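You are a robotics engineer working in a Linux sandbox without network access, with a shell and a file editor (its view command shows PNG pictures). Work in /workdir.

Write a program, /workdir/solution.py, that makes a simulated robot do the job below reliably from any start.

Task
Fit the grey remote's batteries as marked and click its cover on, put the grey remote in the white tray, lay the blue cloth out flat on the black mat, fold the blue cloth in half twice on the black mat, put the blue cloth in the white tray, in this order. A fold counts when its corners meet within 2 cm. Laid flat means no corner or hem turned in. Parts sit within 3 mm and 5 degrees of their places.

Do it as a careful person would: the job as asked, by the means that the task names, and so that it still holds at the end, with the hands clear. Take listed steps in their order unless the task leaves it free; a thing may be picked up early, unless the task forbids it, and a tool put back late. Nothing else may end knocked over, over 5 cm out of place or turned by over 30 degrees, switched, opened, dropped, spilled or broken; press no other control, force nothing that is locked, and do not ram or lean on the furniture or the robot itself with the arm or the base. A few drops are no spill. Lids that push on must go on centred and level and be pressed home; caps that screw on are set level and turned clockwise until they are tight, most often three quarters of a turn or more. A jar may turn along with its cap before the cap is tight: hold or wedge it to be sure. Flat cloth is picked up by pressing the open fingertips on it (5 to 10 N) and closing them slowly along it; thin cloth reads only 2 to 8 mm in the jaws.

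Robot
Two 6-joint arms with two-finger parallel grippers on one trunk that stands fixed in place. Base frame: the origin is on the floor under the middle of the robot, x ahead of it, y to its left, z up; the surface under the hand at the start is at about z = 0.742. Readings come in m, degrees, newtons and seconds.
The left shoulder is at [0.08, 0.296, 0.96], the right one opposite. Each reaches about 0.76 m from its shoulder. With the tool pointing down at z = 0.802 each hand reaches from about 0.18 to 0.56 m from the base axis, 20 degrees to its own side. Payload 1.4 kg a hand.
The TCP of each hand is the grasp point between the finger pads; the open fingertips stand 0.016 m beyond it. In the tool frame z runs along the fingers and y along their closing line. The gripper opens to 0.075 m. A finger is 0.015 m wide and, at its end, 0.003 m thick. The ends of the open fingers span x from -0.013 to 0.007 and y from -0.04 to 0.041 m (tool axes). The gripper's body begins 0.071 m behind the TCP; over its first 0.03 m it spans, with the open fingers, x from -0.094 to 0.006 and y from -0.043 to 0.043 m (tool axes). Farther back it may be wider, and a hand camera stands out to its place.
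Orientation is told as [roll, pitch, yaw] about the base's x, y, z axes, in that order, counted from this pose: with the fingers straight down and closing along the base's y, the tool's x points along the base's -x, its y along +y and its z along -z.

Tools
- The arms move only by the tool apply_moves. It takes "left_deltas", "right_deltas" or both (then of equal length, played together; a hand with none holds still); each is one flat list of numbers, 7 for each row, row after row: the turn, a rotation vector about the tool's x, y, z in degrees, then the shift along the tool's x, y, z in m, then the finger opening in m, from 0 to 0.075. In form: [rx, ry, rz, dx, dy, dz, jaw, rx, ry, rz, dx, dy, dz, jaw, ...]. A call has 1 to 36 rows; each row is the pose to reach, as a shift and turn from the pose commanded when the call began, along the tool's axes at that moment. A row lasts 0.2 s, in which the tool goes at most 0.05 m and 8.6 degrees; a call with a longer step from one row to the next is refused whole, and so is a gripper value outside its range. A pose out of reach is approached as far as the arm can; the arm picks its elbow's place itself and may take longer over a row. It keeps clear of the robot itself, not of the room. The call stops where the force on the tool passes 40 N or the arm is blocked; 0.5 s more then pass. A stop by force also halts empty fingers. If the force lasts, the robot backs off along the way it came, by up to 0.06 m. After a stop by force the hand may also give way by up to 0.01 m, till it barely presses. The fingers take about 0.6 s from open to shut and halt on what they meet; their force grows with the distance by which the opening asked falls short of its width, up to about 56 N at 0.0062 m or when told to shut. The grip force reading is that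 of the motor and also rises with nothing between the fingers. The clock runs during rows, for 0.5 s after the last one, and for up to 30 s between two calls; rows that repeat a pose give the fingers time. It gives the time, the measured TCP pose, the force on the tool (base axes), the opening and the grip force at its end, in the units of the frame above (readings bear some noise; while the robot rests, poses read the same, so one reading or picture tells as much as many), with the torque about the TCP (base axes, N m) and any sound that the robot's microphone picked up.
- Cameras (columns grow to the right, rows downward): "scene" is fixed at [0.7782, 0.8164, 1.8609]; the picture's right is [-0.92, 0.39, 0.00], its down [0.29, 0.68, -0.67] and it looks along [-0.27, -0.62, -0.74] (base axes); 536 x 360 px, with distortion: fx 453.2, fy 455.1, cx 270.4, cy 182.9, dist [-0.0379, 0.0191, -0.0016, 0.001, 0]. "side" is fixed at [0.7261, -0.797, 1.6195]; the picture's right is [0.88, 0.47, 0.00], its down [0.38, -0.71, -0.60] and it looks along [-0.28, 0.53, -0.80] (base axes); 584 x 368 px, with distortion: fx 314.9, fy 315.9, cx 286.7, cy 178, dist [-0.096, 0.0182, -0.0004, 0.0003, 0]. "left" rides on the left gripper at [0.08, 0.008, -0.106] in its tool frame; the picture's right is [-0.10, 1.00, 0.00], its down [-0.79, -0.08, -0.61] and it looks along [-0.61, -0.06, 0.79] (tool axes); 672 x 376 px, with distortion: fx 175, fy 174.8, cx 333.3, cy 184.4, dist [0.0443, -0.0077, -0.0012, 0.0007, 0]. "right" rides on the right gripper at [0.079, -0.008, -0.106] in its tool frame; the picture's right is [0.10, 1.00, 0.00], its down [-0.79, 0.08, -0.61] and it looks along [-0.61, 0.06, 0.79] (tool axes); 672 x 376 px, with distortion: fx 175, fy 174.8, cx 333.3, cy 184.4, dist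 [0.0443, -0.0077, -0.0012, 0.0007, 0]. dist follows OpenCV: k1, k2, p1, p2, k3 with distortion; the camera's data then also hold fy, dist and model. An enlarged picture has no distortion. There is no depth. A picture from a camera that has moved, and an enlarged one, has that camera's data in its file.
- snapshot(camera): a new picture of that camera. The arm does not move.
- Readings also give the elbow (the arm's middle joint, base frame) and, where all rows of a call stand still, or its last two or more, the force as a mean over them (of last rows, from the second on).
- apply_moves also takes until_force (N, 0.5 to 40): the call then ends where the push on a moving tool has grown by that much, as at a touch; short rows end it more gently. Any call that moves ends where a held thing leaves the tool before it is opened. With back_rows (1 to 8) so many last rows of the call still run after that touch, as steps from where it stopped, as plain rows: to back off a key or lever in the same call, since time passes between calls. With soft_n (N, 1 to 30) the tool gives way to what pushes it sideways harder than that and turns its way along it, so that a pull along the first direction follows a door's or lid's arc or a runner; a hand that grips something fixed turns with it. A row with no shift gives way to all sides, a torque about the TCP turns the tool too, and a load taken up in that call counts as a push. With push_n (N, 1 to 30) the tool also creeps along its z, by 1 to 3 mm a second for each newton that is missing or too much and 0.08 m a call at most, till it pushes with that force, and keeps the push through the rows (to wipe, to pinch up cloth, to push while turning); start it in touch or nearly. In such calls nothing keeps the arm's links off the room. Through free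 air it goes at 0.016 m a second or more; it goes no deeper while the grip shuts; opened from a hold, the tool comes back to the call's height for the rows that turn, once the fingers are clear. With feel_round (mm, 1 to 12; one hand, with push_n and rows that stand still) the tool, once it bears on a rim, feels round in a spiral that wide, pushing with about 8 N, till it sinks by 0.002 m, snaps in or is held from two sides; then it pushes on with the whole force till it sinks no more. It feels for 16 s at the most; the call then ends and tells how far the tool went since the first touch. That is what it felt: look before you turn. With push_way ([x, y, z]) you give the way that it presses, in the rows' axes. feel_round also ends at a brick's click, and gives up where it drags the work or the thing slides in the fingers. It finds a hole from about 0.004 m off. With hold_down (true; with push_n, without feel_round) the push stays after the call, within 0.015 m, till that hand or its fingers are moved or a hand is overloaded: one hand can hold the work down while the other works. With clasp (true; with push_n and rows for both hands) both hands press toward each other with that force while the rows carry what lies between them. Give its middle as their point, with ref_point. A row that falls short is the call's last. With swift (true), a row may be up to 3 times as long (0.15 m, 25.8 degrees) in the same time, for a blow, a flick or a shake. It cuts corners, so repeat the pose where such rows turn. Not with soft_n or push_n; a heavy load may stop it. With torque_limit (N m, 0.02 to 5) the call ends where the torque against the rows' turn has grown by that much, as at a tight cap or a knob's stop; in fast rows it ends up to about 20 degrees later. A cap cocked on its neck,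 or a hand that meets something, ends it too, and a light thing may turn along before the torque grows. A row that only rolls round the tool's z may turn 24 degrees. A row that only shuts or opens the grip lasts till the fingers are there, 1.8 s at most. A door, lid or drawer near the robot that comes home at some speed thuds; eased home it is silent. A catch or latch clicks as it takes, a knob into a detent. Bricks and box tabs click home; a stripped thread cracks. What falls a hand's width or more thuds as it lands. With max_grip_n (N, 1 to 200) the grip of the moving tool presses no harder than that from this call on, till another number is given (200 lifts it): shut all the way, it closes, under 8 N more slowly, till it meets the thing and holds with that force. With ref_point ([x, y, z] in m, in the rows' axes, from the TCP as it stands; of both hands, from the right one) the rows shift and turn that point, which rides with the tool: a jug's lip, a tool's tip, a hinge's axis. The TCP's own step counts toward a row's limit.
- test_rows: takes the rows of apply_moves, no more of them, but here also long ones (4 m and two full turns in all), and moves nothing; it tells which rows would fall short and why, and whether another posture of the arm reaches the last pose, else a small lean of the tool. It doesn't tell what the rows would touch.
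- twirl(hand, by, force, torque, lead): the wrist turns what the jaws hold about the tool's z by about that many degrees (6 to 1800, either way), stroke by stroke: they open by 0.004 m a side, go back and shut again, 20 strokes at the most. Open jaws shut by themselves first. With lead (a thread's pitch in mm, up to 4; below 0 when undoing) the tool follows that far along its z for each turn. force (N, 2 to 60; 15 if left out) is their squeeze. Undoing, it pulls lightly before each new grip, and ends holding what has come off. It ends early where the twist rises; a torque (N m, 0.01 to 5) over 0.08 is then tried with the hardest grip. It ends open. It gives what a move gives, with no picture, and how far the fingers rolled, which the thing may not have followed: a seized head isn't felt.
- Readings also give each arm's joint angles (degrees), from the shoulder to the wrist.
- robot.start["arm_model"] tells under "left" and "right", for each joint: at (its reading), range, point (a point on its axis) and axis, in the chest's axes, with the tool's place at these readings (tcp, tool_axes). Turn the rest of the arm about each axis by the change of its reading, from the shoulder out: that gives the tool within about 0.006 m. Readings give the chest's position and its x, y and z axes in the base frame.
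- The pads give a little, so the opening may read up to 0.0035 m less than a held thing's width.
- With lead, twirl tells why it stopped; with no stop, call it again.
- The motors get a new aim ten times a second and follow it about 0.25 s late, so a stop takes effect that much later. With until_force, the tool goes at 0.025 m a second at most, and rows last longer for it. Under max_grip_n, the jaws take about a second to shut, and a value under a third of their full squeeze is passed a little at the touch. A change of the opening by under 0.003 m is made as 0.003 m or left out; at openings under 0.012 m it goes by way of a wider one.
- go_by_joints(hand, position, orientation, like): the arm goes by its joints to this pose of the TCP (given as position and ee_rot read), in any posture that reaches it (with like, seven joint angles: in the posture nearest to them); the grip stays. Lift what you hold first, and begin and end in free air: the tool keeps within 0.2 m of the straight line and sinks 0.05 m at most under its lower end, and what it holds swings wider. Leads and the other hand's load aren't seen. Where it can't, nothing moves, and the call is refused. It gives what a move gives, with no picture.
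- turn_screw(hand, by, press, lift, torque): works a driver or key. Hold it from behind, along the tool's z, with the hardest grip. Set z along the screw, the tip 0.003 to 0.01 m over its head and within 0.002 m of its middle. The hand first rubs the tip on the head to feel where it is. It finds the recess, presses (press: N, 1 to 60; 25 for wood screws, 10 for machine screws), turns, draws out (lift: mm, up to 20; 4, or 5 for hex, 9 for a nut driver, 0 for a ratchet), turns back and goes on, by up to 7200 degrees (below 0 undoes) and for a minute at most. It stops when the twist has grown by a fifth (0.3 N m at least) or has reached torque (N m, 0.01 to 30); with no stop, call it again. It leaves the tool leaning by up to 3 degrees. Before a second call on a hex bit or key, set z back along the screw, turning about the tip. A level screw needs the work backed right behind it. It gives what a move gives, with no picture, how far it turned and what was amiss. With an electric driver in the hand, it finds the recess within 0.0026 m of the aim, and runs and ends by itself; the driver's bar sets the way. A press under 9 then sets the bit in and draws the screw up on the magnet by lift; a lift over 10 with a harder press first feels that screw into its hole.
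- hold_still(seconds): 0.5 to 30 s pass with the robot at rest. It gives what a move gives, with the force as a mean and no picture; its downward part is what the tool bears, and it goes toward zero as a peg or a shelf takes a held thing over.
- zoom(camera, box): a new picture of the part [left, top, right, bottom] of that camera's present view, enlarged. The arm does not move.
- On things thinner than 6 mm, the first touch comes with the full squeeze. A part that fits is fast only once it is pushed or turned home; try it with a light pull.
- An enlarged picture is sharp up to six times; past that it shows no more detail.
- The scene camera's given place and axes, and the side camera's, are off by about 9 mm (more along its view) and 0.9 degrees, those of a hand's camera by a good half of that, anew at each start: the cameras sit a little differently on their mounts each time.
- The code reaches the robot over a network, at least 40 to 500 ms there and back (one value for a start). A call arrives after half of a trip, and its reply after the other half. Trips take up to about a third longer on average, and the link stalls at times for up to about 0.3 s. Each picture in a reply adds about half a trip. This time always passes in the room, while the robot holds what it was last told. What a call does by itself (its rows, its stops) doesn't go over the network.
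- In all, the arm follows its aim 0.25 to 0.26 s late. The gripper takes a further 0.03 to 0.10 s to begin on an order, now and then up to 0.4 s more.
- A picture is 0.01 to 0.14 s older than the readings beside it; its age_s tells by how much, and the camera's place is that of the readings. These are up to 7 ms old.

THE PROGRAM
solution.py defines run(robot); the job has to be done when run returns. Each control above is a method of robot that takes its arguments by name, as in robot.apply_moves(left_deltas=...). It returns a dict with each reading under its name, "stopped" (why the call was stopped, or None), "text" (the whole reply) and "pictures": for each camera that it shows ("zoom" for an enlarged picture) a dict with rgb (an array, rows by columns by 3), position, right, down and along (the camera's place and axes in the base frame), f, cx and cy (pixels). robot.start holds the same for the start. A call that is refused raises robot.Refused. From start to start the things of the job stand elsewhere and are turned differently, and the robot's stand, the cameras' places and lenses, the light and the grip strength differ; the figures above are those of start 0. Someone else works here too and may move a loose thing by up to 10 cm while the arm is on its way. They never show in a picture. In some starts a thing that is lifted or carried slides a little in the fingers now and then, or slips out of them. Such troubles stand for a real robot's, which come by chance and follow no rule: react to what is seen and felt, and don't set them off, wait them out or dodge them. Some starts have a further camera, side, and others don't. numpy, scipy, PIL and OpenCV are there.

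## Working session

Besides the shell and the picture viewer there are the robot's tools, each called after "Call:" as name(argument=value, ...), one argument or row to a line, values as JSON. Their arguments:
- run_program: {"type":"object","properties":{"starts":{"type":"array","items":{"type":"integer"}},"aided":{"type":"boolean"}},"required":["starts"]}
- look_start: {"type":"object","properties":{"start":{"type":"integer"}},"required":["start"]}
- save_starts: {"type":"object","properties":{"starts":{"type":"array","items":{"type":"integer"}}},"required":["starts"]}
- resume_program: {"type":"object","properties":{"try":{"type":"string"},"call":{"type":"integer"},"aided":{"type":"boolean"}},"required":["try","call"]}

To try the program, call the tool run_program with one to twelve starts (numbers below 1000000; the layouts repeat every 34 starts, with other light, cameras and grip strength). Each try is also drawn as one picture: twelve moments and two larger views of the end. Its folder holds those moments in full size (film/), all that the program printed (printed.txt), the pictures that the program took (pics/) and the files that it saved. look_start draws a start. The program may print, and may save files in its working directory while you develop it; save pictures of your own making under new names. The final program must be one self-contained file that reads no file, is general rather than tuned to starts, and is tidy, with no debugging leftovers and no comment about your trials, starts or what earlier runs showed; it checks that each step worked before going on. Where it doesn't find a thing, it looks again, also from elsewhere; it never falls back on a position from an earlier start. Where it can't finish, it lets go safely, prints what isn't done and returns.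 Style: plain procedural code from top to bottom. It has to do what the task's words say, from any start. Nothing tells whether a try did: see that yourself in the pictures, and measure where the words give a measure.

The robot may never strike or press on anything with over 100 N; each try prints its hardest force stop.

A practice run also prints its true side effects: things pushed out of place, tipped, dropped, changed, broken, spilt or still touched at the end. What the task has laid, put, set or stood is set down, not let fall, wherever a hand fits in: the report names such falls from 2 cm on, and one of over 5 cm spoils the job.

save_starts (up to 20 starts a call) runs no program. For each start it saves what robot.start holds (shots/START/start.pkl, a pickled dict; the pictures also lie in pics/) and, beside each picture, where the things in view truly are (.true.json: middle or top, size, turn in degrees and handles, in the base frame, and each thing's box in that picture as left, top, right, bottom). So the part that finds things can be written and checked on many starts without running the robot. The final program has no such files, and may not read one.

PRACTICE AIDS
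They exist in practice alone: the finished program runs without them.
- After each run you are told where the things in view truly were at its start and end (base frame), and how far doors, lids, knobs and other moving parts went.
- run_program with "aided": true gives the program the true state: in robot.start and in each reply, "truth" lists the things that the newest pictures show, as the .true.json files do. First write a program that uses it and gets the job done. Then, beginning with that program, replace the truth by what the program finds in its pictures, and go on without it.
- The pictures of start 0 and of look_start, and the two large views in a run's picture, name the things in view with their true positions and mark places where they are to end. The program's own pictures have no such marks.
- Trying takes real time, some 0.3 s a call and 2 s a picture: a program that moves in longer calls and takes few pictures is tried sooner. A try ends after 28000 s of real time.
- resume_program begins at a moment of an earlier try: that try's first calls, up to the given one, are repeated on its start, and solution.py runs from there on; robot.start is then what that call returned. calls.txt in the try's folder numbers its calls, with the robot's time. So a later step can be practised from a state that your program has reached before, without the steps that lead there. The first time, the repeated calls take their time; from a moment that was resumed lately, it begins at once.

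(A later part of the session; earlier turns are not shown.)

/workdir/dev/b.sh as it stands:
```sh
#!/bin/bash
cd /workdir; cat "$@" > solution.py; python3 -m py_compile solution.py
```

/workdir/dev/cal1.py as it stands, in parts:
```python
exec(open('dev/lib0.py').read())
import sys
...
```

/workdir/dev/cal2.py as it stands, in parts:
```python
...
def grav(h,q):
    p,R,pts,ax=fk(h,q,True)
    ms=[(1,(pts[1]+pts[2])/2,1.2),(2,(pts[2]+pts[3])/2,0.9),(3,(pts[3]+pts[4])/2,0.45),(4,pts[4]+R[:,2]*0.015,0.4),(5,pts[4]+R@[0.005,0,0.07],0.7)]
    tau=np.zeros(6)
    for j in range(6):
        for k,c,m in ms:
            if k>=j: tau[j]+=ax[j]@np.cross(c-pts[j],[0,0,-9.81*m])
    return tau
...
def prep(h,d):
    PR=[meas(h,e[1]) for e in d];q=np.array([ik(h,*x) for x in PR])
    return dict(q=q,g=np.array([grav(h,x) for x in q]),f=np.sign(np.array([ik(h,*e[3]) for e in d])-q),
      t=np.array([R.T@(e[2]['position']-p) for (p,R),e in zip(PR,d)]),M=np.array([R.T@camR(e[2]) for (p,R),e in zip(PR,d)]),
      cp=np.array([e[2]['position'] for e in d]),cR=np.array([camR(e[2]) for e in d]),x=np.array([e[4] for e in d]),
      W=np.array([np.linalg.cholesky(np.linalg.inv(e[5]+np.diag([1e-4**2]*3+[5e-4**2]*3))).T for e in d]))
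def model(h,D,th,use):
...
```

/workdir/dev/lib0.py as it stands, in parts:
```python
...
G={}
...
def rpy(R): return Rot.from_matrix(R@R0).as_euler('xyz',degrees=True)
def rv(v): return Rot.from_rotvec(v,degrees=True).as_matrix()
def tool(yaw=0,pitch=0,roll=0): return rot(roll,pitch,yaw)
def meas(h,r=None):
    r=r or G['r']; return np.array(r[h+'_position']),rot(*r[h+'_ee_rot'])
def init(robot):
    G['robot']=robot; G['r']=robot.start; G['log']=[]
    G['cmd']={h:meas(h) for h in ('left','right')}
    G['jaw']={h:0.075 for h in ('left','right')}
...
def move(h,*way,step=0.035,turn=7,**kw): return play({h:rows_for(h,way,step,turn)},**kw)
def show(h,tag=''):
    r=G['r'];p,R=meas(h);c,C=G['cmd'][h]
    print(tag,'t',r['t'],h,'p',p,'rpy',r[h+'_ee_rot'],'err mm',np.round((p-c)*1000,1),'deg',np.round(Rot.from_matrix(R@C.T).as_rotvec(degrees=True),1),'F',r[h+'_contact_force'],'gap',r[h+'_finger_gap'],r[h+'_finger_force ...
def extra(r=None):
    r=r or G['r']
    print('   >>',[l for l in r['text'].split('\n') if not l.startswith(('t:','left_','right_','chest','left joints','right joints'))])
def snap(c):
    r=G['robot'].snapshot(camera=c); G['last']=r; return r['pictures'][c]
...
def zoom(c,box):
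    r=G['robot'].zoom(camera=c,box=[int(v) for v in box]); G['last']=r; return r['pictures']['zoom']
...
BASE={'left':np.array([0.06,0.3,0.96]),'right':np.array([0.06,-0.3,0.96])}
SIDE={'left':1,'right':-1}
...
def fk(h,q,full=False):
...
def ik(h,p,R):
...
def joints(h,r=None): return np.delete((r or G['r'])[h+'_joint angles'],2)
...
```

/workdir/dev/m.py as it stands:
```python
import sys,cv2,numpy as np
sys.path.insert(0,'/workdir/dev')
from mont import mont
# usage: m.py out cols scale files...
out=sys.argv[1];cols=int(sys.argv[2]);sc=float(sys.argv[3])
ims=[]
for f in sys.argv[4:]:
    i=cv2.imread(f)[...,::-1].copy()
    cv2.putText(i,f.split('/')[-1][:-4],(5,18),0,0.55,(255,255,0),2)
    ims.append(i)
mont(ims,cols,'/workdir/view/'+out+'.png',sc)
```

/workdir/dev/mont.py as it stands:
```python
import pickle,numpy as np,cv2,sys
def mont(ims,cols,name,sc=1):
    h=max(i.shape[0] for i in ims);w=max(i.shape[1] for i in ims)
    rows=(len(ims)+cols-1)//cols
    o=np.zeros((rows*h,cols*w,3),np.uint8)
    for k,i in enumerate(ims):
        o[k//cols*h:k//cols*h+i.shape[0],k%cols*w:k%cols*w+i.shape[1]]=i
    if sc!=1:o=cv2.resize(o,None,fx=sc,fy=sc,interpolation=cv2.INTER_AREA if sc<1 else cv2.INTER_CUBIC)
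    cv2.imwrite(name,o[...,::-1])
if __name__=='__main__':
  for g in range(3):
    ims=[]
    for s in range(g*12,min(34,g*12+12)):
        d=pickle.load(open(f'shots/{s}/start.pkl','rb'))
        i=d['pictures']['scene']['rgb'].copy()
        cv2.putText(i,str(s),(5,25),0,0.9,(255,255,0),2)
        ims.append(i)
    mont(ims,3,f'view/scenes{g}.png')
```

```bash
cd /workdir; R=$(ls -d runs/*|tail -1); cat $R/log.txt; python3 dev/m.py a 3 0.9 $(ls $R/pics/*.png | grep -v -E '000_|_scene|_side')
```

```text
 t 5.0 left p [0.5201 0.3504 0.8623] rpy [0.5, -13.9, 0.3] err mm [-8.9 -0.6  2.3] deg [0.5 1.1 0.4] F [-4.5, -0.7, 0.9] gap 0.0751 0.1 q [-6.0, 43.0, 0.0, 71.4, 51.7, 89.1, -5.6]
 t 6.6 left p [0.5283 0.351  0.7782] rpy [0.5, -15.1, 0.1] err mm [-0.7  0.  10.2] deg [ 0.5 -0.1  0.2] F [-0.5, 0.1, 1.3] gap 0.0751 0.1 q [-6.1, 50.2, 0.0, 78.7, 36.1, 89.0, -5.7]
 t 8.3 left p [0.5316 0.3518 0.7784] rpy [0.6, -15.9, 0.1] err mm [ 2.6  0.8 10.4] deg [ 0.6 -0.9  0.3] F [-0.6, -0.8, 2.3] gap 0.0022 56.0 q [-6.1, 50.2, 0.0, 78.8, 35.2, 88.9, -5.8]
8.259850263595581
 t 10.7 left p [0.4906 0.3498 1.0364] rpy [0.6, -16.2, 0.3] err mm [ 11.6  -1.2 -43.6] deg [ 0.6 -1.2  0.5] F [-3.2, -0.7, -2.6] gap 0.0022 56.3 q [-6.4, 37.9, 0.0, 39.8, 86.2, 88.8, -5.9]
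 cloth {'centre': [0.496, 0.354, 0.932], 'top_z': 1.041, 'own_corners': [[0.449, 0.37, 0.864], [0.443, 0.335, 0.856], [0.554, 0.355, 0.807], [0.514, 0.364, 0.832]], 'lies_open': 0.16}
14.406074523925781
 t 13.2 left p [0.4479 0.0851 1.0553] rpy [-0.8, -20.4, -24.0] err mm [ 11.9  65.1 -44.7] deg [-0.9 -0.   5.7] F [-7.0, 3.3, -5.6] gap 0.0022 56.6 q [28.9, 38.3, 0.0, 34.7, 86.5, 90.9, 4.5]
 cloth {'centre': [0.458, 0.078, 0.952], 'top_z': 1.062, 'own_corners': [[0.433, 0.113, 0.881], [0.413, 0.081, 0.872], [0.491, 0.039, 0.829], [0.47, 0.075, 0.852]], 'lies_open': 0.14}
18.838003396987915
 cloth {'centre': [0.46, 0.079, 0.952], 'top_z': 1.062, 'own_corners': [[0.431, 0.111, 0.881], [0.411, 0.08, 0.872], [0.505, 0.045, 0.828], [0.48, 0.08, 0.852]], 'lies_open': 0.14}
21.71262288093567
 cloth {'centre': [0.46, 0.078, 0.952], 'top_z': 1.062, 'own_corners': [[0.431, 0.109, 0.88], [0.41, 0.078, 0.873], [0.506, 0.043, 0.829], [0.481, 0.078, 0.852]], 'lies_open': 0.15}
24.675368070602417
 t 20.8 left p [ 0.4784 -0.0356  0.7642] rpy [1.2, -12.4, -32.3] err mm [ 42.4  74.4 -25.8] deg [-0.5 -2.6  7.9] F [-3.1, 5.9, 5.0] gap 0.0022 55.7 q [39.0, 76.2, 0.0, 30.9, 60.7, 92.6, 6.6]
 t 23.8 left p [0.3514 0.1227 0.9489] rpy [0.3, -0.9, -24.2] err mm [ 15.4  52.7 -51.1] deg [-0.1 -0.9  5.8] F [3.4, -2.7, 1.3] gap 0.0497 0.0 q [30.7, 24.4, 0.0, 81.8, 72.9, 90.4, 6.5]
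 cloth {'centre': [0.468, 0.047, 0.758], 'top_z': 0.794, 'own_corners': [[0.366, 0.101, 0.743], [0.398, 0.123, 0.743], [0.524, 0.138, 0.743], [0.483, 0.13, 0.746]], 'lies_open': 0.28}
41.364856481552124
```

View /workdir/view/a.png

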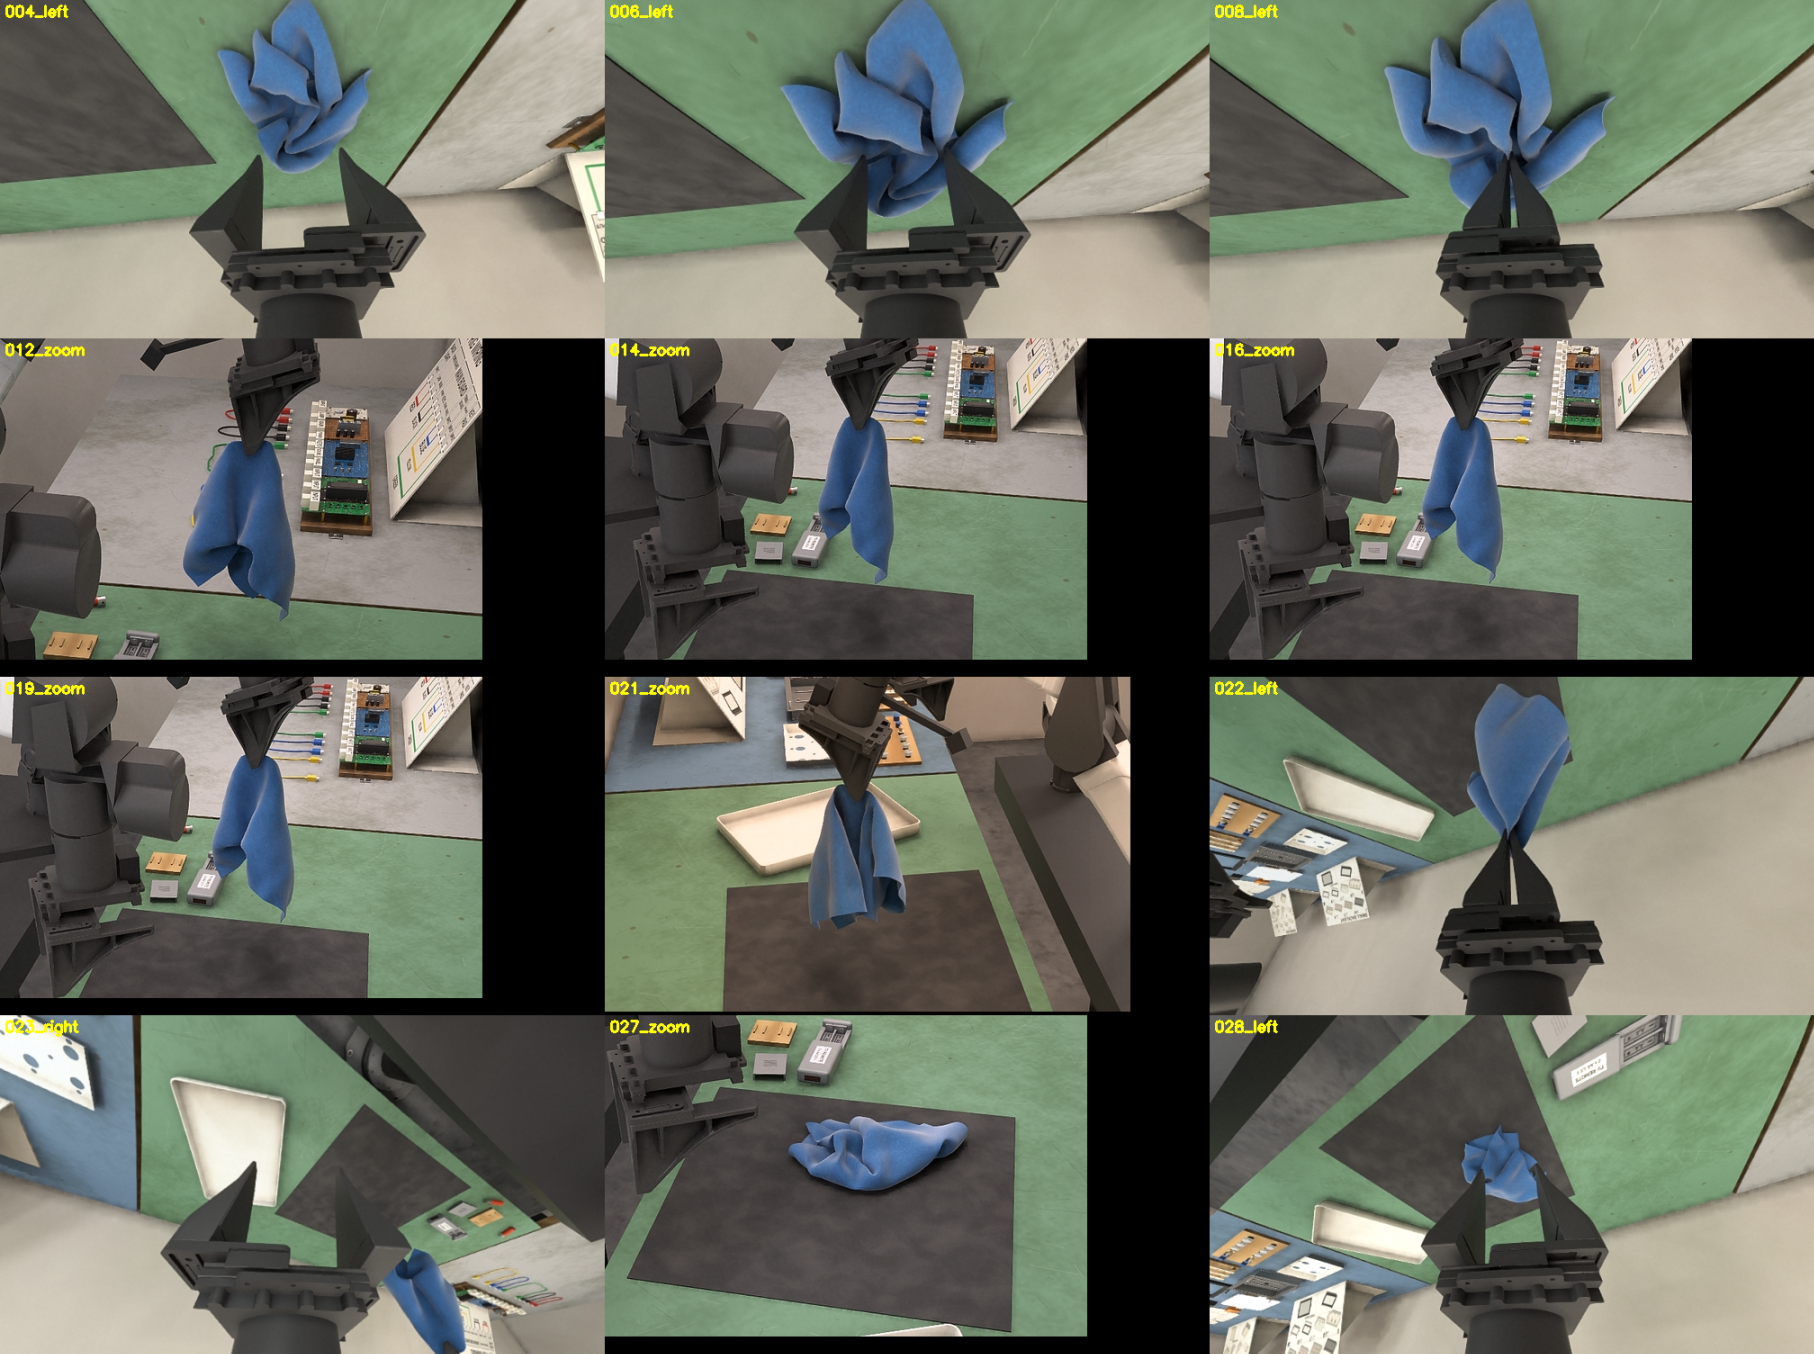

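```bash
cd /workdir; export OMP_NUM_THREADS=1; cat > dev/t.py <<'E'
exec(open('dev/cal2.py').read().split("if __name__")[0])
for s in (0,1,2):
  DD=pickle.load(open(f'dev/cal{s}.pkl','rb'))
  for h in('left','right'):
    A=[];B=[];Gv=[]
    for e in DD:
        if e[0]!=h: continue
        r=e[1];p,R=meas(h,r);q=ik(h,p,R);_,_,pts,ax=fk(h,q,True)
        tau=np.array([a@(np.cross(p-c,r[h+'_contact_force'])+r[h+'_ft_torque']) for a,c in zip(ax,pts)])
        A.append(ik(h,*e[3])-q);B.append(tau);Gv.append(grav(h,q))
    A=np.array(A);B=np.array(B);Gv=np.array(Gv)
    print(s,h,'min',np.round(A.min(0),2),'max',np.round(A.max(0),2))
    o=[]
    for j in range(6):
        X=np.c_[A[:,j],Gv[:,j],np.ones(len(A))];c=np.linalg.lstsq(X,B[:,j],rcond=None)[0];o.append('%.3f %.2f %.2f (%.2f)'%(*c,np.std(X@c-B[:,j])))
    print('   ',' | '.join(o))
    if s==0 and h=='left': print(np.round(np.c_[A,B],2))
E
python3 dev/t.py
cat > dev/e4.py <<'E'
print=log
def st(h,tag):
    r=G['r'];print(tag,r['t'],'cmd-q',np.round(ik(h,*G['cmd'][h])-ik(h,*meas(h)),2),'err',np.round((meas(h)[0]-G['cmd'][h][0])*1000,1),r[h+'_contact_force'],r['stopped'])
def gj(h,p,R):
    G['r']=G['robot'].go_by_joints(hand=h,position=[float(v) for v in p],orientation=[float(v) for v in rpy(R)]);G['cmd'][h]=(np.array(p,float),R)
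def run(robot):
    init(robot);h='left'
    move('right',([0.3,-0.35,1.0],tool(30)))
    p=np.array([0.38,0.05,0.80]);R=tool(-20)
    gj(h,p+[0,0,0.05],R);st(h,'gj');extra()
    for k in range(3): G['r']=robot.hold_still(seconds=0.5);st(h,'hold')
    move(h,(p,R));st(h,'down')
    for k in range(3): G['r']=robot.hold_still(seconds=0.5);st(h,'hold')
    for ax in range(3):
      for sg in(1,-1):
        for k in range(5):
            p=p+np.eye(3)[ax]*0.002*sg;move(h,(p,R));st(h,'step%d%+d'%(ax,sg))
    move(h,(p-[0,0,0.07],R,0.03),until_force=4);show(h,'touch');extra()
    G['r']=robot.hold_still(seconds=0.5);show(h)
    move(h,(G['cmd'][h][0]+[0,0,0.03],));st(h,'up');
    gj(h,G['cmd'][h][0],G['cmd'][h][1]);st(h,'gj')
    move(h,(G['cmd'][h][0]-[0,0,0.025],));st(h,'dn');
    move(h,(None,None,None,6),push_n=7);st(h,'push');show(h);extra()
    G['r']=robot.hold_still(seconds=0.5);st(h,'hold')
    move(h,(G['cmd'][h][0]+[0,0,0.025],));st(h,'up');
    gj(h,G['cmd'][h][0],G['cmd'][h][1]);st(h,'gj')
    for j in (0.075,0.04,0.02,0.0):
        move(h,(None,None,j));snap(h);zoom(h,[255,130,385,203]);show(h)
    move(h,(None,None,0.075));zoom(h,[255,155,315,189]);zoom(h,[345,145,405,179])
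E
dev/b.sh dev/lib0.py dev/e4.py
```

```text
Traceback (most recent call last):
  File "/workdir/dev/t.py", line 1, in <module>
    exec(open('dev/cal2.py').read().split("if __name__")[0])
    ~~~~^^^^^^^^^^^^^^^^^^^^^^^^^^^^^^^^^^^^^^^^^^^^^^^^^^^^
  File "<string>", line 1
    exec(open('dev/cal1.py').read().split("
                                          ^
SyntaxError: unterminated string literal (detected at line 1)
```

Call:
run_program(
  starts=[0],
)

```text
start 0: the program ran to its end; ended at 62 s after 63 calls; force stops 0; side effects: none; picture: runs/008_start0/film.png
truly, at the start (base frame, m): grey remote middle [0.394, 0.238, 0.751], turned -89.0 degrees; red battery middle [0.274, 0.236, 0.747], turned -140.0 degrees; red battery middle [0.474, 0.276, 0.747], turned 5.0 degrees; battery cover middle [0.322, 0.209, 0.746], turned -93.0 degrees; white tray top [0.516, -0.465, 0.744], turned -70.0 degrees; blue cloth middle [0.645, 0.296, 0.763], its own corners [[0.549, 0.357, 0.741], [0.558, 0.257, 0.741], [0.701, 0.225, 0.746], [0.655, 0.39, 0.741]], 23% lying open; black mat top [0.486, -0.08, 0.742], turned -90.0 degrees; battery rest middle [0.319, 0.3, 0.745], turned -90.0 degrees
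truly, at the end (base frame, m): grey remote middle [0.394, 0.238, 0.751], turned -89.0 degrees; red battery middle [0.274, 0.236, 0.747], turned -140.0 degrees; red battery middle [0.474, 0.276, 0.747], turned 5.0 degrees; battery cover middle [0.322, 0.209, 0.746], turned -93.0 degrees; white tray top [0.516, -0.465, 0.744], turned -70.0 degrees; blue cloth middle [0.645, 0.296, 0.763], its own corners [[0.549, 0.357, 0.741], [0.558, 0.257, 0.741], [0.701, 0.225, 0.746], [0.655, 0.39, 0.741]], 23% lying open; black mat top [0.486, -0.08, 0.742], turned -90.0 degrees; battery rest middle [0.319, 0.3, 0.745], turned -90.0 degrees; white tray middle [0.516, -0.465, 0.752], turned -70.0 degrees
```

```bash
cd /workdir; R=$(ls -d runs/*|tail -1); cat $R/log.txt; python3 dev/m.py a 3 0.9 $(ls $R/pics/*zoom.png)
```

```text
gj 3.5 cmd-q [-1.07  0.03 -1.32 -0.92  0.3   0.85] err [-13.5   0.5  -3.5] [-5.0, 2.2, -1.0] None
   >> []
hold 4.7 cmd-q [-0.13  0.13 -0.89 -0.51  0.26  0.47] err [-6.2  2.9 -1.8] [-2.4, 1.6, -1.2] None
hold 5.9 cmd-q [-0.14  0.1  -0.82 -0.56  0.26  0.47] err [-6.1  2.8 -1.7] [-2.6, 2.4, -0.4] None
hold 7.2 cmd-q [-0.14  0.18 -0.94 -0.42  0.23  0.46] err [-6.   2.8 -1.7] [-2.8, 1.8, -0.6] None
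down 8.3 cmd-q [-0.16  0.84  0.23 -1.4   0.3   0.34] err [-2.9  0.   7.5] [0.4, 0.1, 0.6] None
hold 9.5 cmd-q [-0.16  0.72  0.42 -0.65  0.27  0.34] err [ 0.3 -2.3  6.8] [-0.7, 0.0, 1.5] None
hold 10.8 cmd-q [-0.16  0.72  0.42 -0.65  0.27  0.34] err [ 0.3 -2.3  6.8] [-1.0, -0.8, 2.6] None
hold 12.0 cmd-q [-0.15  0.73  0.39 -0.62  0.28  0.35] err [ 0.3 -2.2  6.7] [-1.2, -0.2, 1.1] None
step0+1 12.9 cmd-q [-0.29  1.09 -0.31 -0.29  0.28  0.21] err [-1.7 -2.1  6.6] [-3.2, 2.2, 0.5] None
step0+1 13.9 cmd-q [-0.26  1.33 -0.93  0.01  0.3   0.04] err [-3.1 -1.1  5.9] [-4.9, 1.8, 0.5] None
step0+1 14.8 cmd-q [-0.35  1.24 -1.16  0.41  0.28 -0.05] err [-3.3 -1.7  4.3] [-5.4, 2.8, 0.7] None
step0+1 15.8 cmd-q [-0.26  1.29 -1.01  0.63  0.26 -0.26] err [-1.4 -2.5  5. ] [-4.9, 4.2, 0.2] None
step0+1 16.7 cmd-q [-0.25  1.23 -0.7   0.47  0.23 -0.35] err [-0.5 -3.   5.8] [-5.4, 3.5, 1.0] None
step0-1 17.6 cmd-q [-0.13  0.91 -0.08  0.17  0.23 -0.23] err [ 1.2 -3.1  5.9] [-3.2, 2.3, 0.8] None
step0-1 18.6 cmd-q [-0.02  0.52  0.65 -0.16  0.23 -0.12] err [ 3.1 -3.4  5.9] [-0.6, 0.0, 1.2] None
step0-1 19.5 cmd-q [ 0.03  0.11  0.84 -0.46  0.27  0.03] err [ 2.3 -2.4  4. ] [1.6, -0.9, 1.2] None
step0-1 20.5 cmd-q [ 0.14 -0.14  0.91 -0.59  0.26  0.24] err [ 2.2 -1.1  2.6] [2.4, -0.8, 1.3] None
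step0-1 21.4 cmd-q [ 0.2  -0.54  1.11 -0.8   0.27  0.3 ] err [ 1.8 -0.3  0.7] [2.1, -1.9, 0.1] None
step1+1 22.4 cmd-q [ 0.05 -0.76  1.01 -0.8   0.26  0.15] err [ 0.2 -0.5 -1.1] [3.3, -2.3, 0.3] None
step1+1 23.3 cmd-q [-0.07 -0.97  0.86 -0.66  0.22 -0.07] err [-1.  -0.7 -3.1] [4.2, -2.3, -1.3] None
step1+1 24.2 cmd-q [-0.15 -1.19  0.65 -0.63  0.23 -0.25] err [-2.9 -0.3 -5.3] [3.6, -2.4, -0.5] None
step1+1 25.2 cmd-q [-0.35 -1.46  0.75 -0.69  0.19 -0.44] err [-4.  -1.2 -6.7] [4.1, -3.8, -0.3] None
step1+1 26.1 cmd-q [-0.35 -1.69  0.59 -0.62  0.17 -0.55] err [-5.1 -0.5 -8.7] [5.0, -4.0, -2.0] None
step1-1 27.1 cmd-q [-0.12 -1.45  0.16 -0.4   0.27 -0.31] err [-5.   1.3 -8.7] [3.7, -2.1, -2.5] None
step1-1 28.0 cmd-q [-0.   -1.18 -0.29 -0.22  0.27 -0.1 ] err [-5.4  2.8 -8.5] [1.2, -0.9, -1.4] None
step1-1 28.9 cmd-q [ 0.08 -0.89 -0.84  0.04  0.27  0.09] err [-6.1  4.2 -8.6] [-1.0, 0.5, -2.1] None
step1-1 29.9 cmd-q [ 0.18 -0.65 -1.04  0.19  0.22  0.19] err [-5.4  4.9 -7.8] [-1.3, 1.3, -1.5] None
step1-1 30.8 cmd-q [ 0.37 -0.41 -0.81  0.35  0.24  0.48] err [-2.3  4.5 -5.6] [-1.7, 2.0, -0.8] None
step2+1 31.8 cmd-q [ 0.33 -0.54 -1.    0.68  0.25  0.43] err [-2.6  4.3 -7.4] [-1.9, 1.1, -1.4] None
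step2+1 32.7 cmd-q [ 0.31 -0.74 -1.08  0.63  0.23  0.42] err [-3.6  4.9 -8.9] [-2.0, 2.6, -2.0] None
step2+1 33.6 cmd-q [ 0.35 -0.96 -0.91  0.59  0.26  0.45] err [-3.3  4.9 -9.8] [-0.5, 2.0, -1.0] None
step2+1 34.6 cmd-q [ 0.33 -1.06 -0.9   0.68  0.26  0.44] err [ -3.2   4.7 -10.5] [-1.5, 2.2, -1.9] None
step2+1 35.5 cmd-q [ 0.31 -1.22 -1.    0.73  0.22  0.41] err [ -3.9   5.1 -12. ] [0.1, 0.7, -1.7] None
step2-1 36.5 cmd-q [ 0.29 -1.11 -0.6   0.21  0.22  0.39] err [-3.6  4.7 -9.5] [-0.3, 0.3, -2.4] None
step2-1 37.4 cmd-q [ 0.27 -0.86 -0.53 -0.02  0.19  0.38] err [-3.5  4.6 -7.4] [-0.8, 1.0, -1.4] None
step2-1 38.4 cmd-q [ 0.27 -0.74 -0.25 -0.41  0.19  0.37] err [-3.3  4.4 -5.4] [0.2, -0.2, -0.9] None
step2-1 39.3 cmd-q [ 0.29 -0.56 -0.12 -0.7   0.29  0.4 ] err [-3.3  4.3 -3.5] [0.9, 1.1, -0.6] None
step2-1 40.2 cmd-q [ 0.24 -0.38 -0.02 -0.69  0.21  0.34] err [-2.5  3.5 -2. ] [0.8, 0.8, -0.3] None
STOP stopped in row 2 (left hand): the force on the tool changed by as much as was asked; the commanded pose now lies on the row's line, as far along as the tool got
touch t 43.5 left p [0.3853 0.0479 0.7603] rpy [-0.6, -0.9, -20.1] err mm [0. 0. 0.] deg [0. 0. 0.] F [0.4, 1.5, 1.4] gap 0.03 0.1 q [36.0, 52.0, 0.0, 80.5, 46.5, 89.7, 16.0]
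   >> ["stopped in row 2 (left hand): the force on the tool changed by as much as was asked; the commanded pose now lies on the row's line, as far along as the tool got"]
 t 44.7 left p [0.3853 0.0479 0.7603] rpy [-0.6, -0.9, -20.1] err mm [0. 0. 0.] deg [0. 0. 0.] F [-0.1, 0.1, 0.3] gap 0.03 0.1 q [36.0, 52.0, 0.0, 80.5, 46.5, 89.7, 16.0]
up 45.7 cmd-q [-0.05 -2.   -1.04  1.36 -0.04 -0.05] err [ -5.7   3.8 -17.9] [-0.1, 0.0, -2.6] None
gj 46.6 cmd-q [ 0.01 -1.56 -0.7   0.49 -0.02  0.01] err [ -5.6   4.2 -13.2] [0.0, -0.2, -1.3] None
dn 47.5 cmd-q [-0.01  0.89  0.72 -1.32 -0.08 -0.1 ] err [ 1.6 -1.   9.3] [-1.2, 0.2, 2.3] None
push 49.5 cmd-q [-0.05 -0.91  0.47  1.46 -0.09 -0.14] err [ 4.7 -3.7 -5.7] [-0.8, 1.1, 4.8] None
 t 49.5 left p [0.39   0.0442 0.7596] rpy [-0.8, -1.9, -20.0] err mm [ 4.7 -3.7 -5.7] deg [-0.5 -0.9  0.1] F [-0.8, 1.1, 4.8] gap 0.03 0.1 q [36.0, 52.3, 0.0, 79.9, 45.7, 89.7, 16.0]
   >> []
hold 50.7 cmd-q [-0.05 -0.91  0.47  1.46 -0.09 -0.14] err [ 4.7 -3.7 -5.7] [-0.4, 0.5, 5.0] None
up 51.7 cmd-q [-0.02 -3.32 -1.05  4.88 -0.04 -0.12] err [  2.7  -2.1 -29.4] [1.1, -0.5, -1.3] None
gj 52.6 cmd-q [ 0.02 -1.58 -0.98  0.88 -0.04  0.02] err [ -5.6   4.4 -14.5] [-0.2, -0.3, -1.6] None
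 t 54.0 left p [0.3809 0.0521 0.7791] rpy [-0.1, 0.7, -20.0] err mm [ -4.4   4.2 -11.2] deg [1.  1.3 0.1] F [-0.3, -0.1, -2.0] gap 0.075 0.1 q [35.9, 50.3, 0.0, 79.3, 51.0, 89.7, 15.9]
 t 55.8 left p [0.3812 0.0519 0.7793] rpy [-0.2, 0.6, -20.0] err mm [ -4.1   4.  -11. ] deg [0.9 1.3 0.1] F [0.8, -0.9, -1.9] gap 0.0399 0.0 q [35.9, 50.3, 0.0, 79.3, 51.0, 89.7, 15.9]
 t 57.7 left p [0.3813 0.0517 0.7795] rpy [-0.2, 0.5, -20.0] err mm [ -4.    3.8 -10.8] deg [0.9 1.2 0.1] F [0.7, -0.2, -2.5] gap 0.0201 0.1 q [35.9, 50.2, 0.0, 79.3, 51.0, 89.7, 15.9]
 t 59.5 left p [0.3813 0.0514 0.7796] rpy [-0.2, 0.5, -20.0] err mm [ -4.    3.5 -10.7] deg [0.9 1.2 0.1] F [1.6, -2.9, -1.9] gap 0.0 42.9 q [35.9, 50.2, 0.0, 79.3, 50.9, 89.7, 15.9]
```

View /workdir/view/a.png

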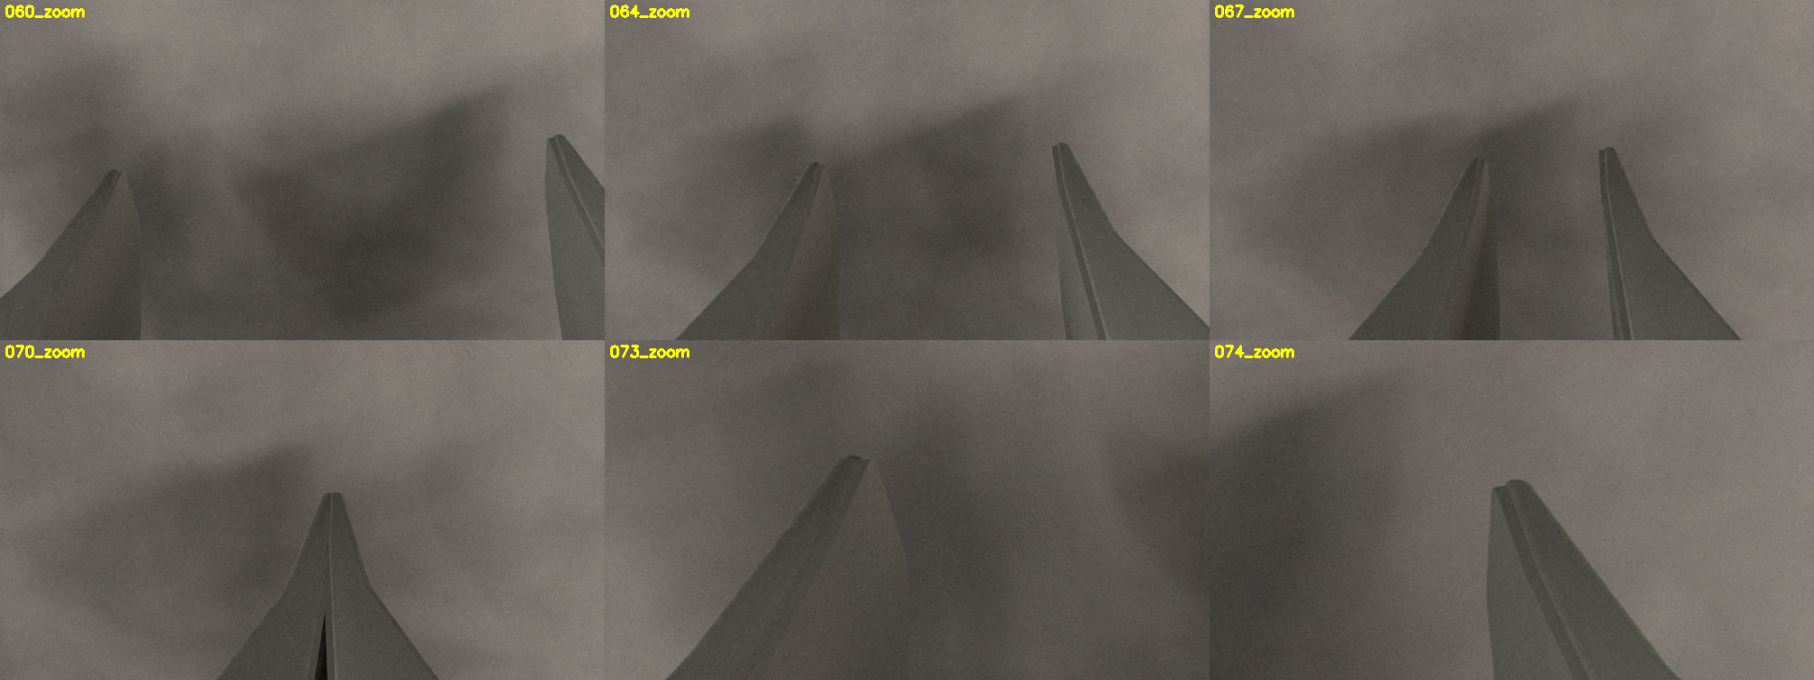

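```bash
cd /workdir; export OMP_NUM_THREADS=1; python3 - <<'E'
import re
a=open('dev/cal1.py').read(); a=a.replace("exec(open('dev/lib0.py').read())","from lib0 import *"); open('dev/cal1.py','w').write(a)
a=open('dev/cal2.py').read().split('\n',1)[1]; open('dev/cal2.py','w').write("from cal1 import *\n"+a)
a=open('dev/t.py').read().split('\n',1)[1]; open('dev/t.py','w').write("from cal2 import *\n"+a)
E
python3 dev/t.py
cat > dev/cal3.py <<'E'
from cal2 import *
for s in (0,1,2):
  DD=pickle.load(open(f'dev/cal{s}.pkl','rb'))
  for h in('left','right'):
    d=[e for e in DD if e[0]==h and np.linalg.norm(e[4][:3])<0.035];D=prep(h,d)
    pri=np.r_[1,1,1,2,2,2,[5]*3,[.4]*3,[.2]*3,[.5]*3,[.2]*6,[1]*3,[10]*3,[.2]*6,[.3]*6]
    use='gBf'
    f=lambda th:np.r_[np.einsum('nij,nj->ni',D['W'],model(h,D,th,use)).ravel(),th/pri]
    sol=least_squares(f,np.zeros(42),loss='cauchy',f_scale=2,max_nfev=40);th=sol.x
    E=model(h,D,th,use)
    print(s,h,len(d),'cost %.0f'%sol.cost,np.round(np.median(abs(E),0)*np.r_[[1000]*3,[57.3]*3],2),flush=True)
    print('    off',np.round(th[:6],2),'cam',np.round(th[6:12],2),'g',np.round(th[13:18],2),'f',np.round(th[30:36],2),'B',np.round(th[24:30],2))
    r=pickle.load(open(f'shots/{s}/start.pkl','rb'));q=joints(h,r)
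    for q in (q,ik(h,np.array([0.4,0.1*SIDE[h],0.8]),tool()),ik(h,np.array([0.4,0.3*SIDE[h],0.8]),tool())):
      p2,R2=fk(h,q+th[:6]+th[12:18]*grav(h,q));print('      tcp err',np.round((BASE[h]+rv(th[24:27])@(p2-BASE[h])+th[27:30]/1000-fk(h,q)[0])*1000,1),end='')
    print()
E
timeout 300 python3 dev/cal3.py
```

```text
0 left min [-0.55 -1.42 -2.31 -1.15 -0.84 -0.75] max [0.45 1.93 0.93 1.49 0.8  0.98]
    -0.117 0.00 0.04 (0.36) | 0.263 0.12 -0.89 (0.62) | -1.416 0.70 -3.95 (0.97) | 0.336 0.35 0.04 (1.10) | 0.009 0.48 -0.00 (0.10) | -0.072 1.81 -0.01 (0.15)
[[ 0.14 -0.74  0.93 -0.85 -0.62 -0.59 -0.34 -0.62 -1.49 -0.89  0.18 -0.1 ]
 [ 0.25  1.   -0.62  0.29 -0.55  0.52  0.14  0.52  1.7   1.22  0.02  0.19]
 [ 0.24  1.41 -1.56 -0.43  0.39  0.45 -0.29  1.21  2.36  1.74  0.05  0.2 ]
 [ 0.45 -0.6   0.11  0.89  0.8   0.98  0.18 -0.09 -1.03 -0.93 -0.01 -0.13]
 [-0.4   0.72 -0.6  -1.15  0.51  0.52 -0.01  1.1   2.13  1.44 -0.11  0.03]
 [ 0.07 -0.99 -1.45  0.89 -0.33 -0.48  0.03  0.41  0.31 -0.02 -0.03  0.04]
 [ 0.03 -0.47 -0.04 -0.34  0.79  0.33  0.27 -0.3  -1.32 -0.88 -0.06 -0.08]
 [-0.27 -0.92  0.61 -0.9  -0.58 -0.55  0.15 -0.53 -1.42 -0.82 -0.06  0.04]
 [ 0.    1.93 -2.31  1.49  0.64  0.46  0.19  1.4   2.26  1.57 -0.12 -0.09]
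 [-0.1  -0.15  0.2   0.92 -0.58 -0.75  0.01 -0.55 -1.48 -0.91 -0.09  0.06]
 [ 0.06  0.48  0.04 -0.46  0.34  0.23 -0.16 -0.1   0.2   0.24  0.02 -0.08]
 [-0.14  0.54  0.11  0.31  0.62  0.59  0.01  0.61  1.68  1.39  0.05 -0.19]
 [-0.55 -0.19  0.65 -0.57 -0.73  0.38 -0.02  0.03 -0.69 -0.66  0.08  0.02]
 [-0.36 -0.62  0.36 -0.84  0.32 -0.7   0.08 -0.41 -1.53 -1.03 -0.09  0.12]
 [ 0.25  1.14 -0.95  0.62 -0.48  0.47  0.28  0.7   1.8   1.43  0.07 -0.21]
 [-0.1   1.26 -0.67  1.1   0.67  0.59 -0.17 -1.34 -1.17 -0.69 -0.01  0.06]
 [-0.35 -1.42  0.85 -0.75 -0.66  0.29 -0.61 -0.61 -1.88 -1.29  0.06  0.22]
 [ 0.32 -0.27 -0.68 -0.3   0.71  0.54 -0.43  0.73  1.2   0.77  0.15 -0.16]
 [-0.15  1.44 -1.19  0.85 -0.8   0.22  1.05  1.    2.17  1.81 -0.02 -0.37]
 [ 0.09 -1.04  0.32 -0.48  0.78  0.69 -0.06 -0.92 -1.95 -1.33 -0.02  0.15]
 [-0.14  1.11 -1.4  -0.51 -0.61  0.79  0.84  0.91  1.92  1.48 -0.16 -0.3 ]
 [ 0.12 -1.29 -0.76  0.62 -0.84 -0.38 -0.14  0.88  0.35 -0.19  0.29  0.03]]
0 right min [-0.49 -1.7  -2.15 -1.26 -0.83 -0.77] max [0.51 2.08 0.92 1.21 0.89 1.04]
    -0.483 0.00 -0.09 (0.41) | 0.474 0.06 -0.36 (0.20) | -1.489 1.12 -5.94 (0.56) | 0.892 2.66 -0.37 (0.92) | 0.006 0.35 0.01 (0.12) | -0.047 3.74 0.01 (0.18)
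1 left min [-0.51 -1.37 -1.53 -1.   -1.03 -0.77] max [0.34 1.59 1.09 1.32 1.08 0.86]
    -0.751 0.00 0.03 (0.35) | 0.463 -0.01 0.04 (0.58) | -1.526 0.41 -2.11 (0.71) | 0.905 -1.60 0.73 (0.83) | -0.045 -0.44 0.03 (0.11) | -0.084 -3.85 -0.01 (0.15)
1 right min [-0.38 -1.7  -1.42 -0.69 -0.88 -0.74] max [0.42 1.47 0.76 0.92 0.86 0.77]
    -0.901 0.00 -0.00 (0.29) | 0.059 0.17 -0.96 (0.47) | -1.867 -0.68 3.42 (0.67) | 0.519 -0.71 0.52 (1.00) | -0.088 -0.03 0.03 (0.16) | -0.289 -2.42 0.03 (0.15)
2 left min [-0.31 -1.28 -1.44 -1.   -0.85 -0.86] max [0.47 1.48 0.74 1.21 0.69 0.75]
    -0.512 0.00 0.03 (0.29) | 0.126 0.27 -1.96 (0.36) | -1.843 -0.54 2.50 (0.67) | 0.797 0.53 0.22 (1.10) | 0.009 0.46 0.02 (0.09) | -0.086 4.56 -0.04 (0.17)
2 right min [-0.44 -1.61 -2.11 -1.2  -0.71 -0.91] max [0.58 1.84 0.85 1.44 0.78 1.04]
    -0.384 0.00 -0.09 (0.28) | 0.397 0.08 -0.56 (0.33) | -1.431 -0.45 2.00 (0.50) | 0.852 0.34 0.08 (0.88) | -0.032 0.05 0.01 (0.10) | -0.192 -4.93 0.04 (0.16)
0 left 22 cost 88 [0.48 0.33 0.41 0.03 0.04 0.04]
    off [ 0.28  0.57 -0.14 -1.34  2.09 -1.98] cam [ 0.02  5.65 -4.12  0.07 -0.38  0.01] g [0.05 0.03 0.19 0.91 0.13] f [-0.14 -0.03 -0.02 -0.04 -0.07 -0.04] B [-0.13 -1.43 -0.28 -4.75 -3.91 -2.77]
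      tcp err [ 1.3 -0.6 -0.7]      tcp err [ 2.7 -1.9 -1.9]      tcp err [ 2.3  0.  -0.4]
0 right 22 cost 126 [0.3  0.31 0.28 0.03 0.03 0.05]
    off [ 0.19  0.2   0.52 -0.4   1.22  1.99] cam [ 1.22 -2.98 -4.67 -0.16 -0.26  0.1 ] g [ 0.04 -0.1   0.4   0.75  0.09] f [-0.14 -0.05 -0.02 -0.03 -0.08 -0.06] B [ 0.07 -0.85  0.19 -1.63 -0.69 -0.51]
      tcp err [ 0.3  0.4 -0.2]      tcp err [ 0.5 -0.2 -0.4]      tcp err [ 0.  -0.2  0.6]
1 left 22 cost 78 [0.2  0.22 0.21 0.02 0.03 0.04]
    off [ 0.24  0.37  0.15 -1.37  1.79  0.82] cam [ 4.91  0.34 -5.38 -0.34  0.21 -0.01] g [ 0.03 -0.05  0.33  0.78  0.34] f [-0.15 -0.04 -0.04 -0.03 -0.09 -0.03] B [-0.14 -0.89 -0.24 -7.34 -1.56 -0.81]
      tcp err [-1.2  0.2  0.2]      tcp err [-0.2 -2.9 -0.8]      tcp err [-0.4 -0.3  0. ]
1 right 21 cost 103 [0.36 0.37 0.24 0.04 0.05 0.04]
    off [ 0.03 -0.01 -0.19 -0.83  0.14  3.09] cam [ 2.71  2.71 -2.68  0.23 -0.19  0.04] g [0.03 0.02 0.48 0.6  0.02] f [-0.14 -0.04 -0.01 -0.06 -0.1  -0.06] B [-0.   -0.46  0.03 -4.15 -2.19 -0.43]
      tcp err [-1.5  3.1 -0.3]      tcp err [0.1 1.7 0. ]      tcp err [0.7 0.2 0.5]
2 left 22 cost 115 [0.25 0.27 0.19 0.03 0.04 0.07]
    off [-0.34 -0.29  0.67 -1.43 -1.97 -1.95] cam [-1.79  4.12 -0.02 -0.    0.04  0.  ] g [ 0.04 -0.08  0.31  0.92  0.19] f [-0.11 -0.03 -0.04 -0.05 -0.06 -0.05] B [ 0.25 -0.63  0.34 -5.17  0.48 -2.19]
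      tcp err [-2.  -2.7 -1.4]      tcp err [-0.4 -0.  -1.3]      tcp err [ 0.2  1.  -0.8]
2 right 22 cost 106 [0.17 0.37 0.27 0.06 0.04 0.04]
    off [ 0.04 -0.05  0.37 -3.85  1.45 -1.81] cam [ 0.37  3.73  2.6   0.06 -0.03 -0.1 ] g [0.05 0.01 0.32 1.06 0.14] f [-0.12 -0.   -0.01 -0.03 -0.05 -0.05] B [  0.26  -0.88   0.04 -15.11   3.67   1.84]
      tcp err [-2.1  9.7  0.6]      tcp err [0.3 5.5 1.2]      tcp err [-0.  -0.7  1.4]
```

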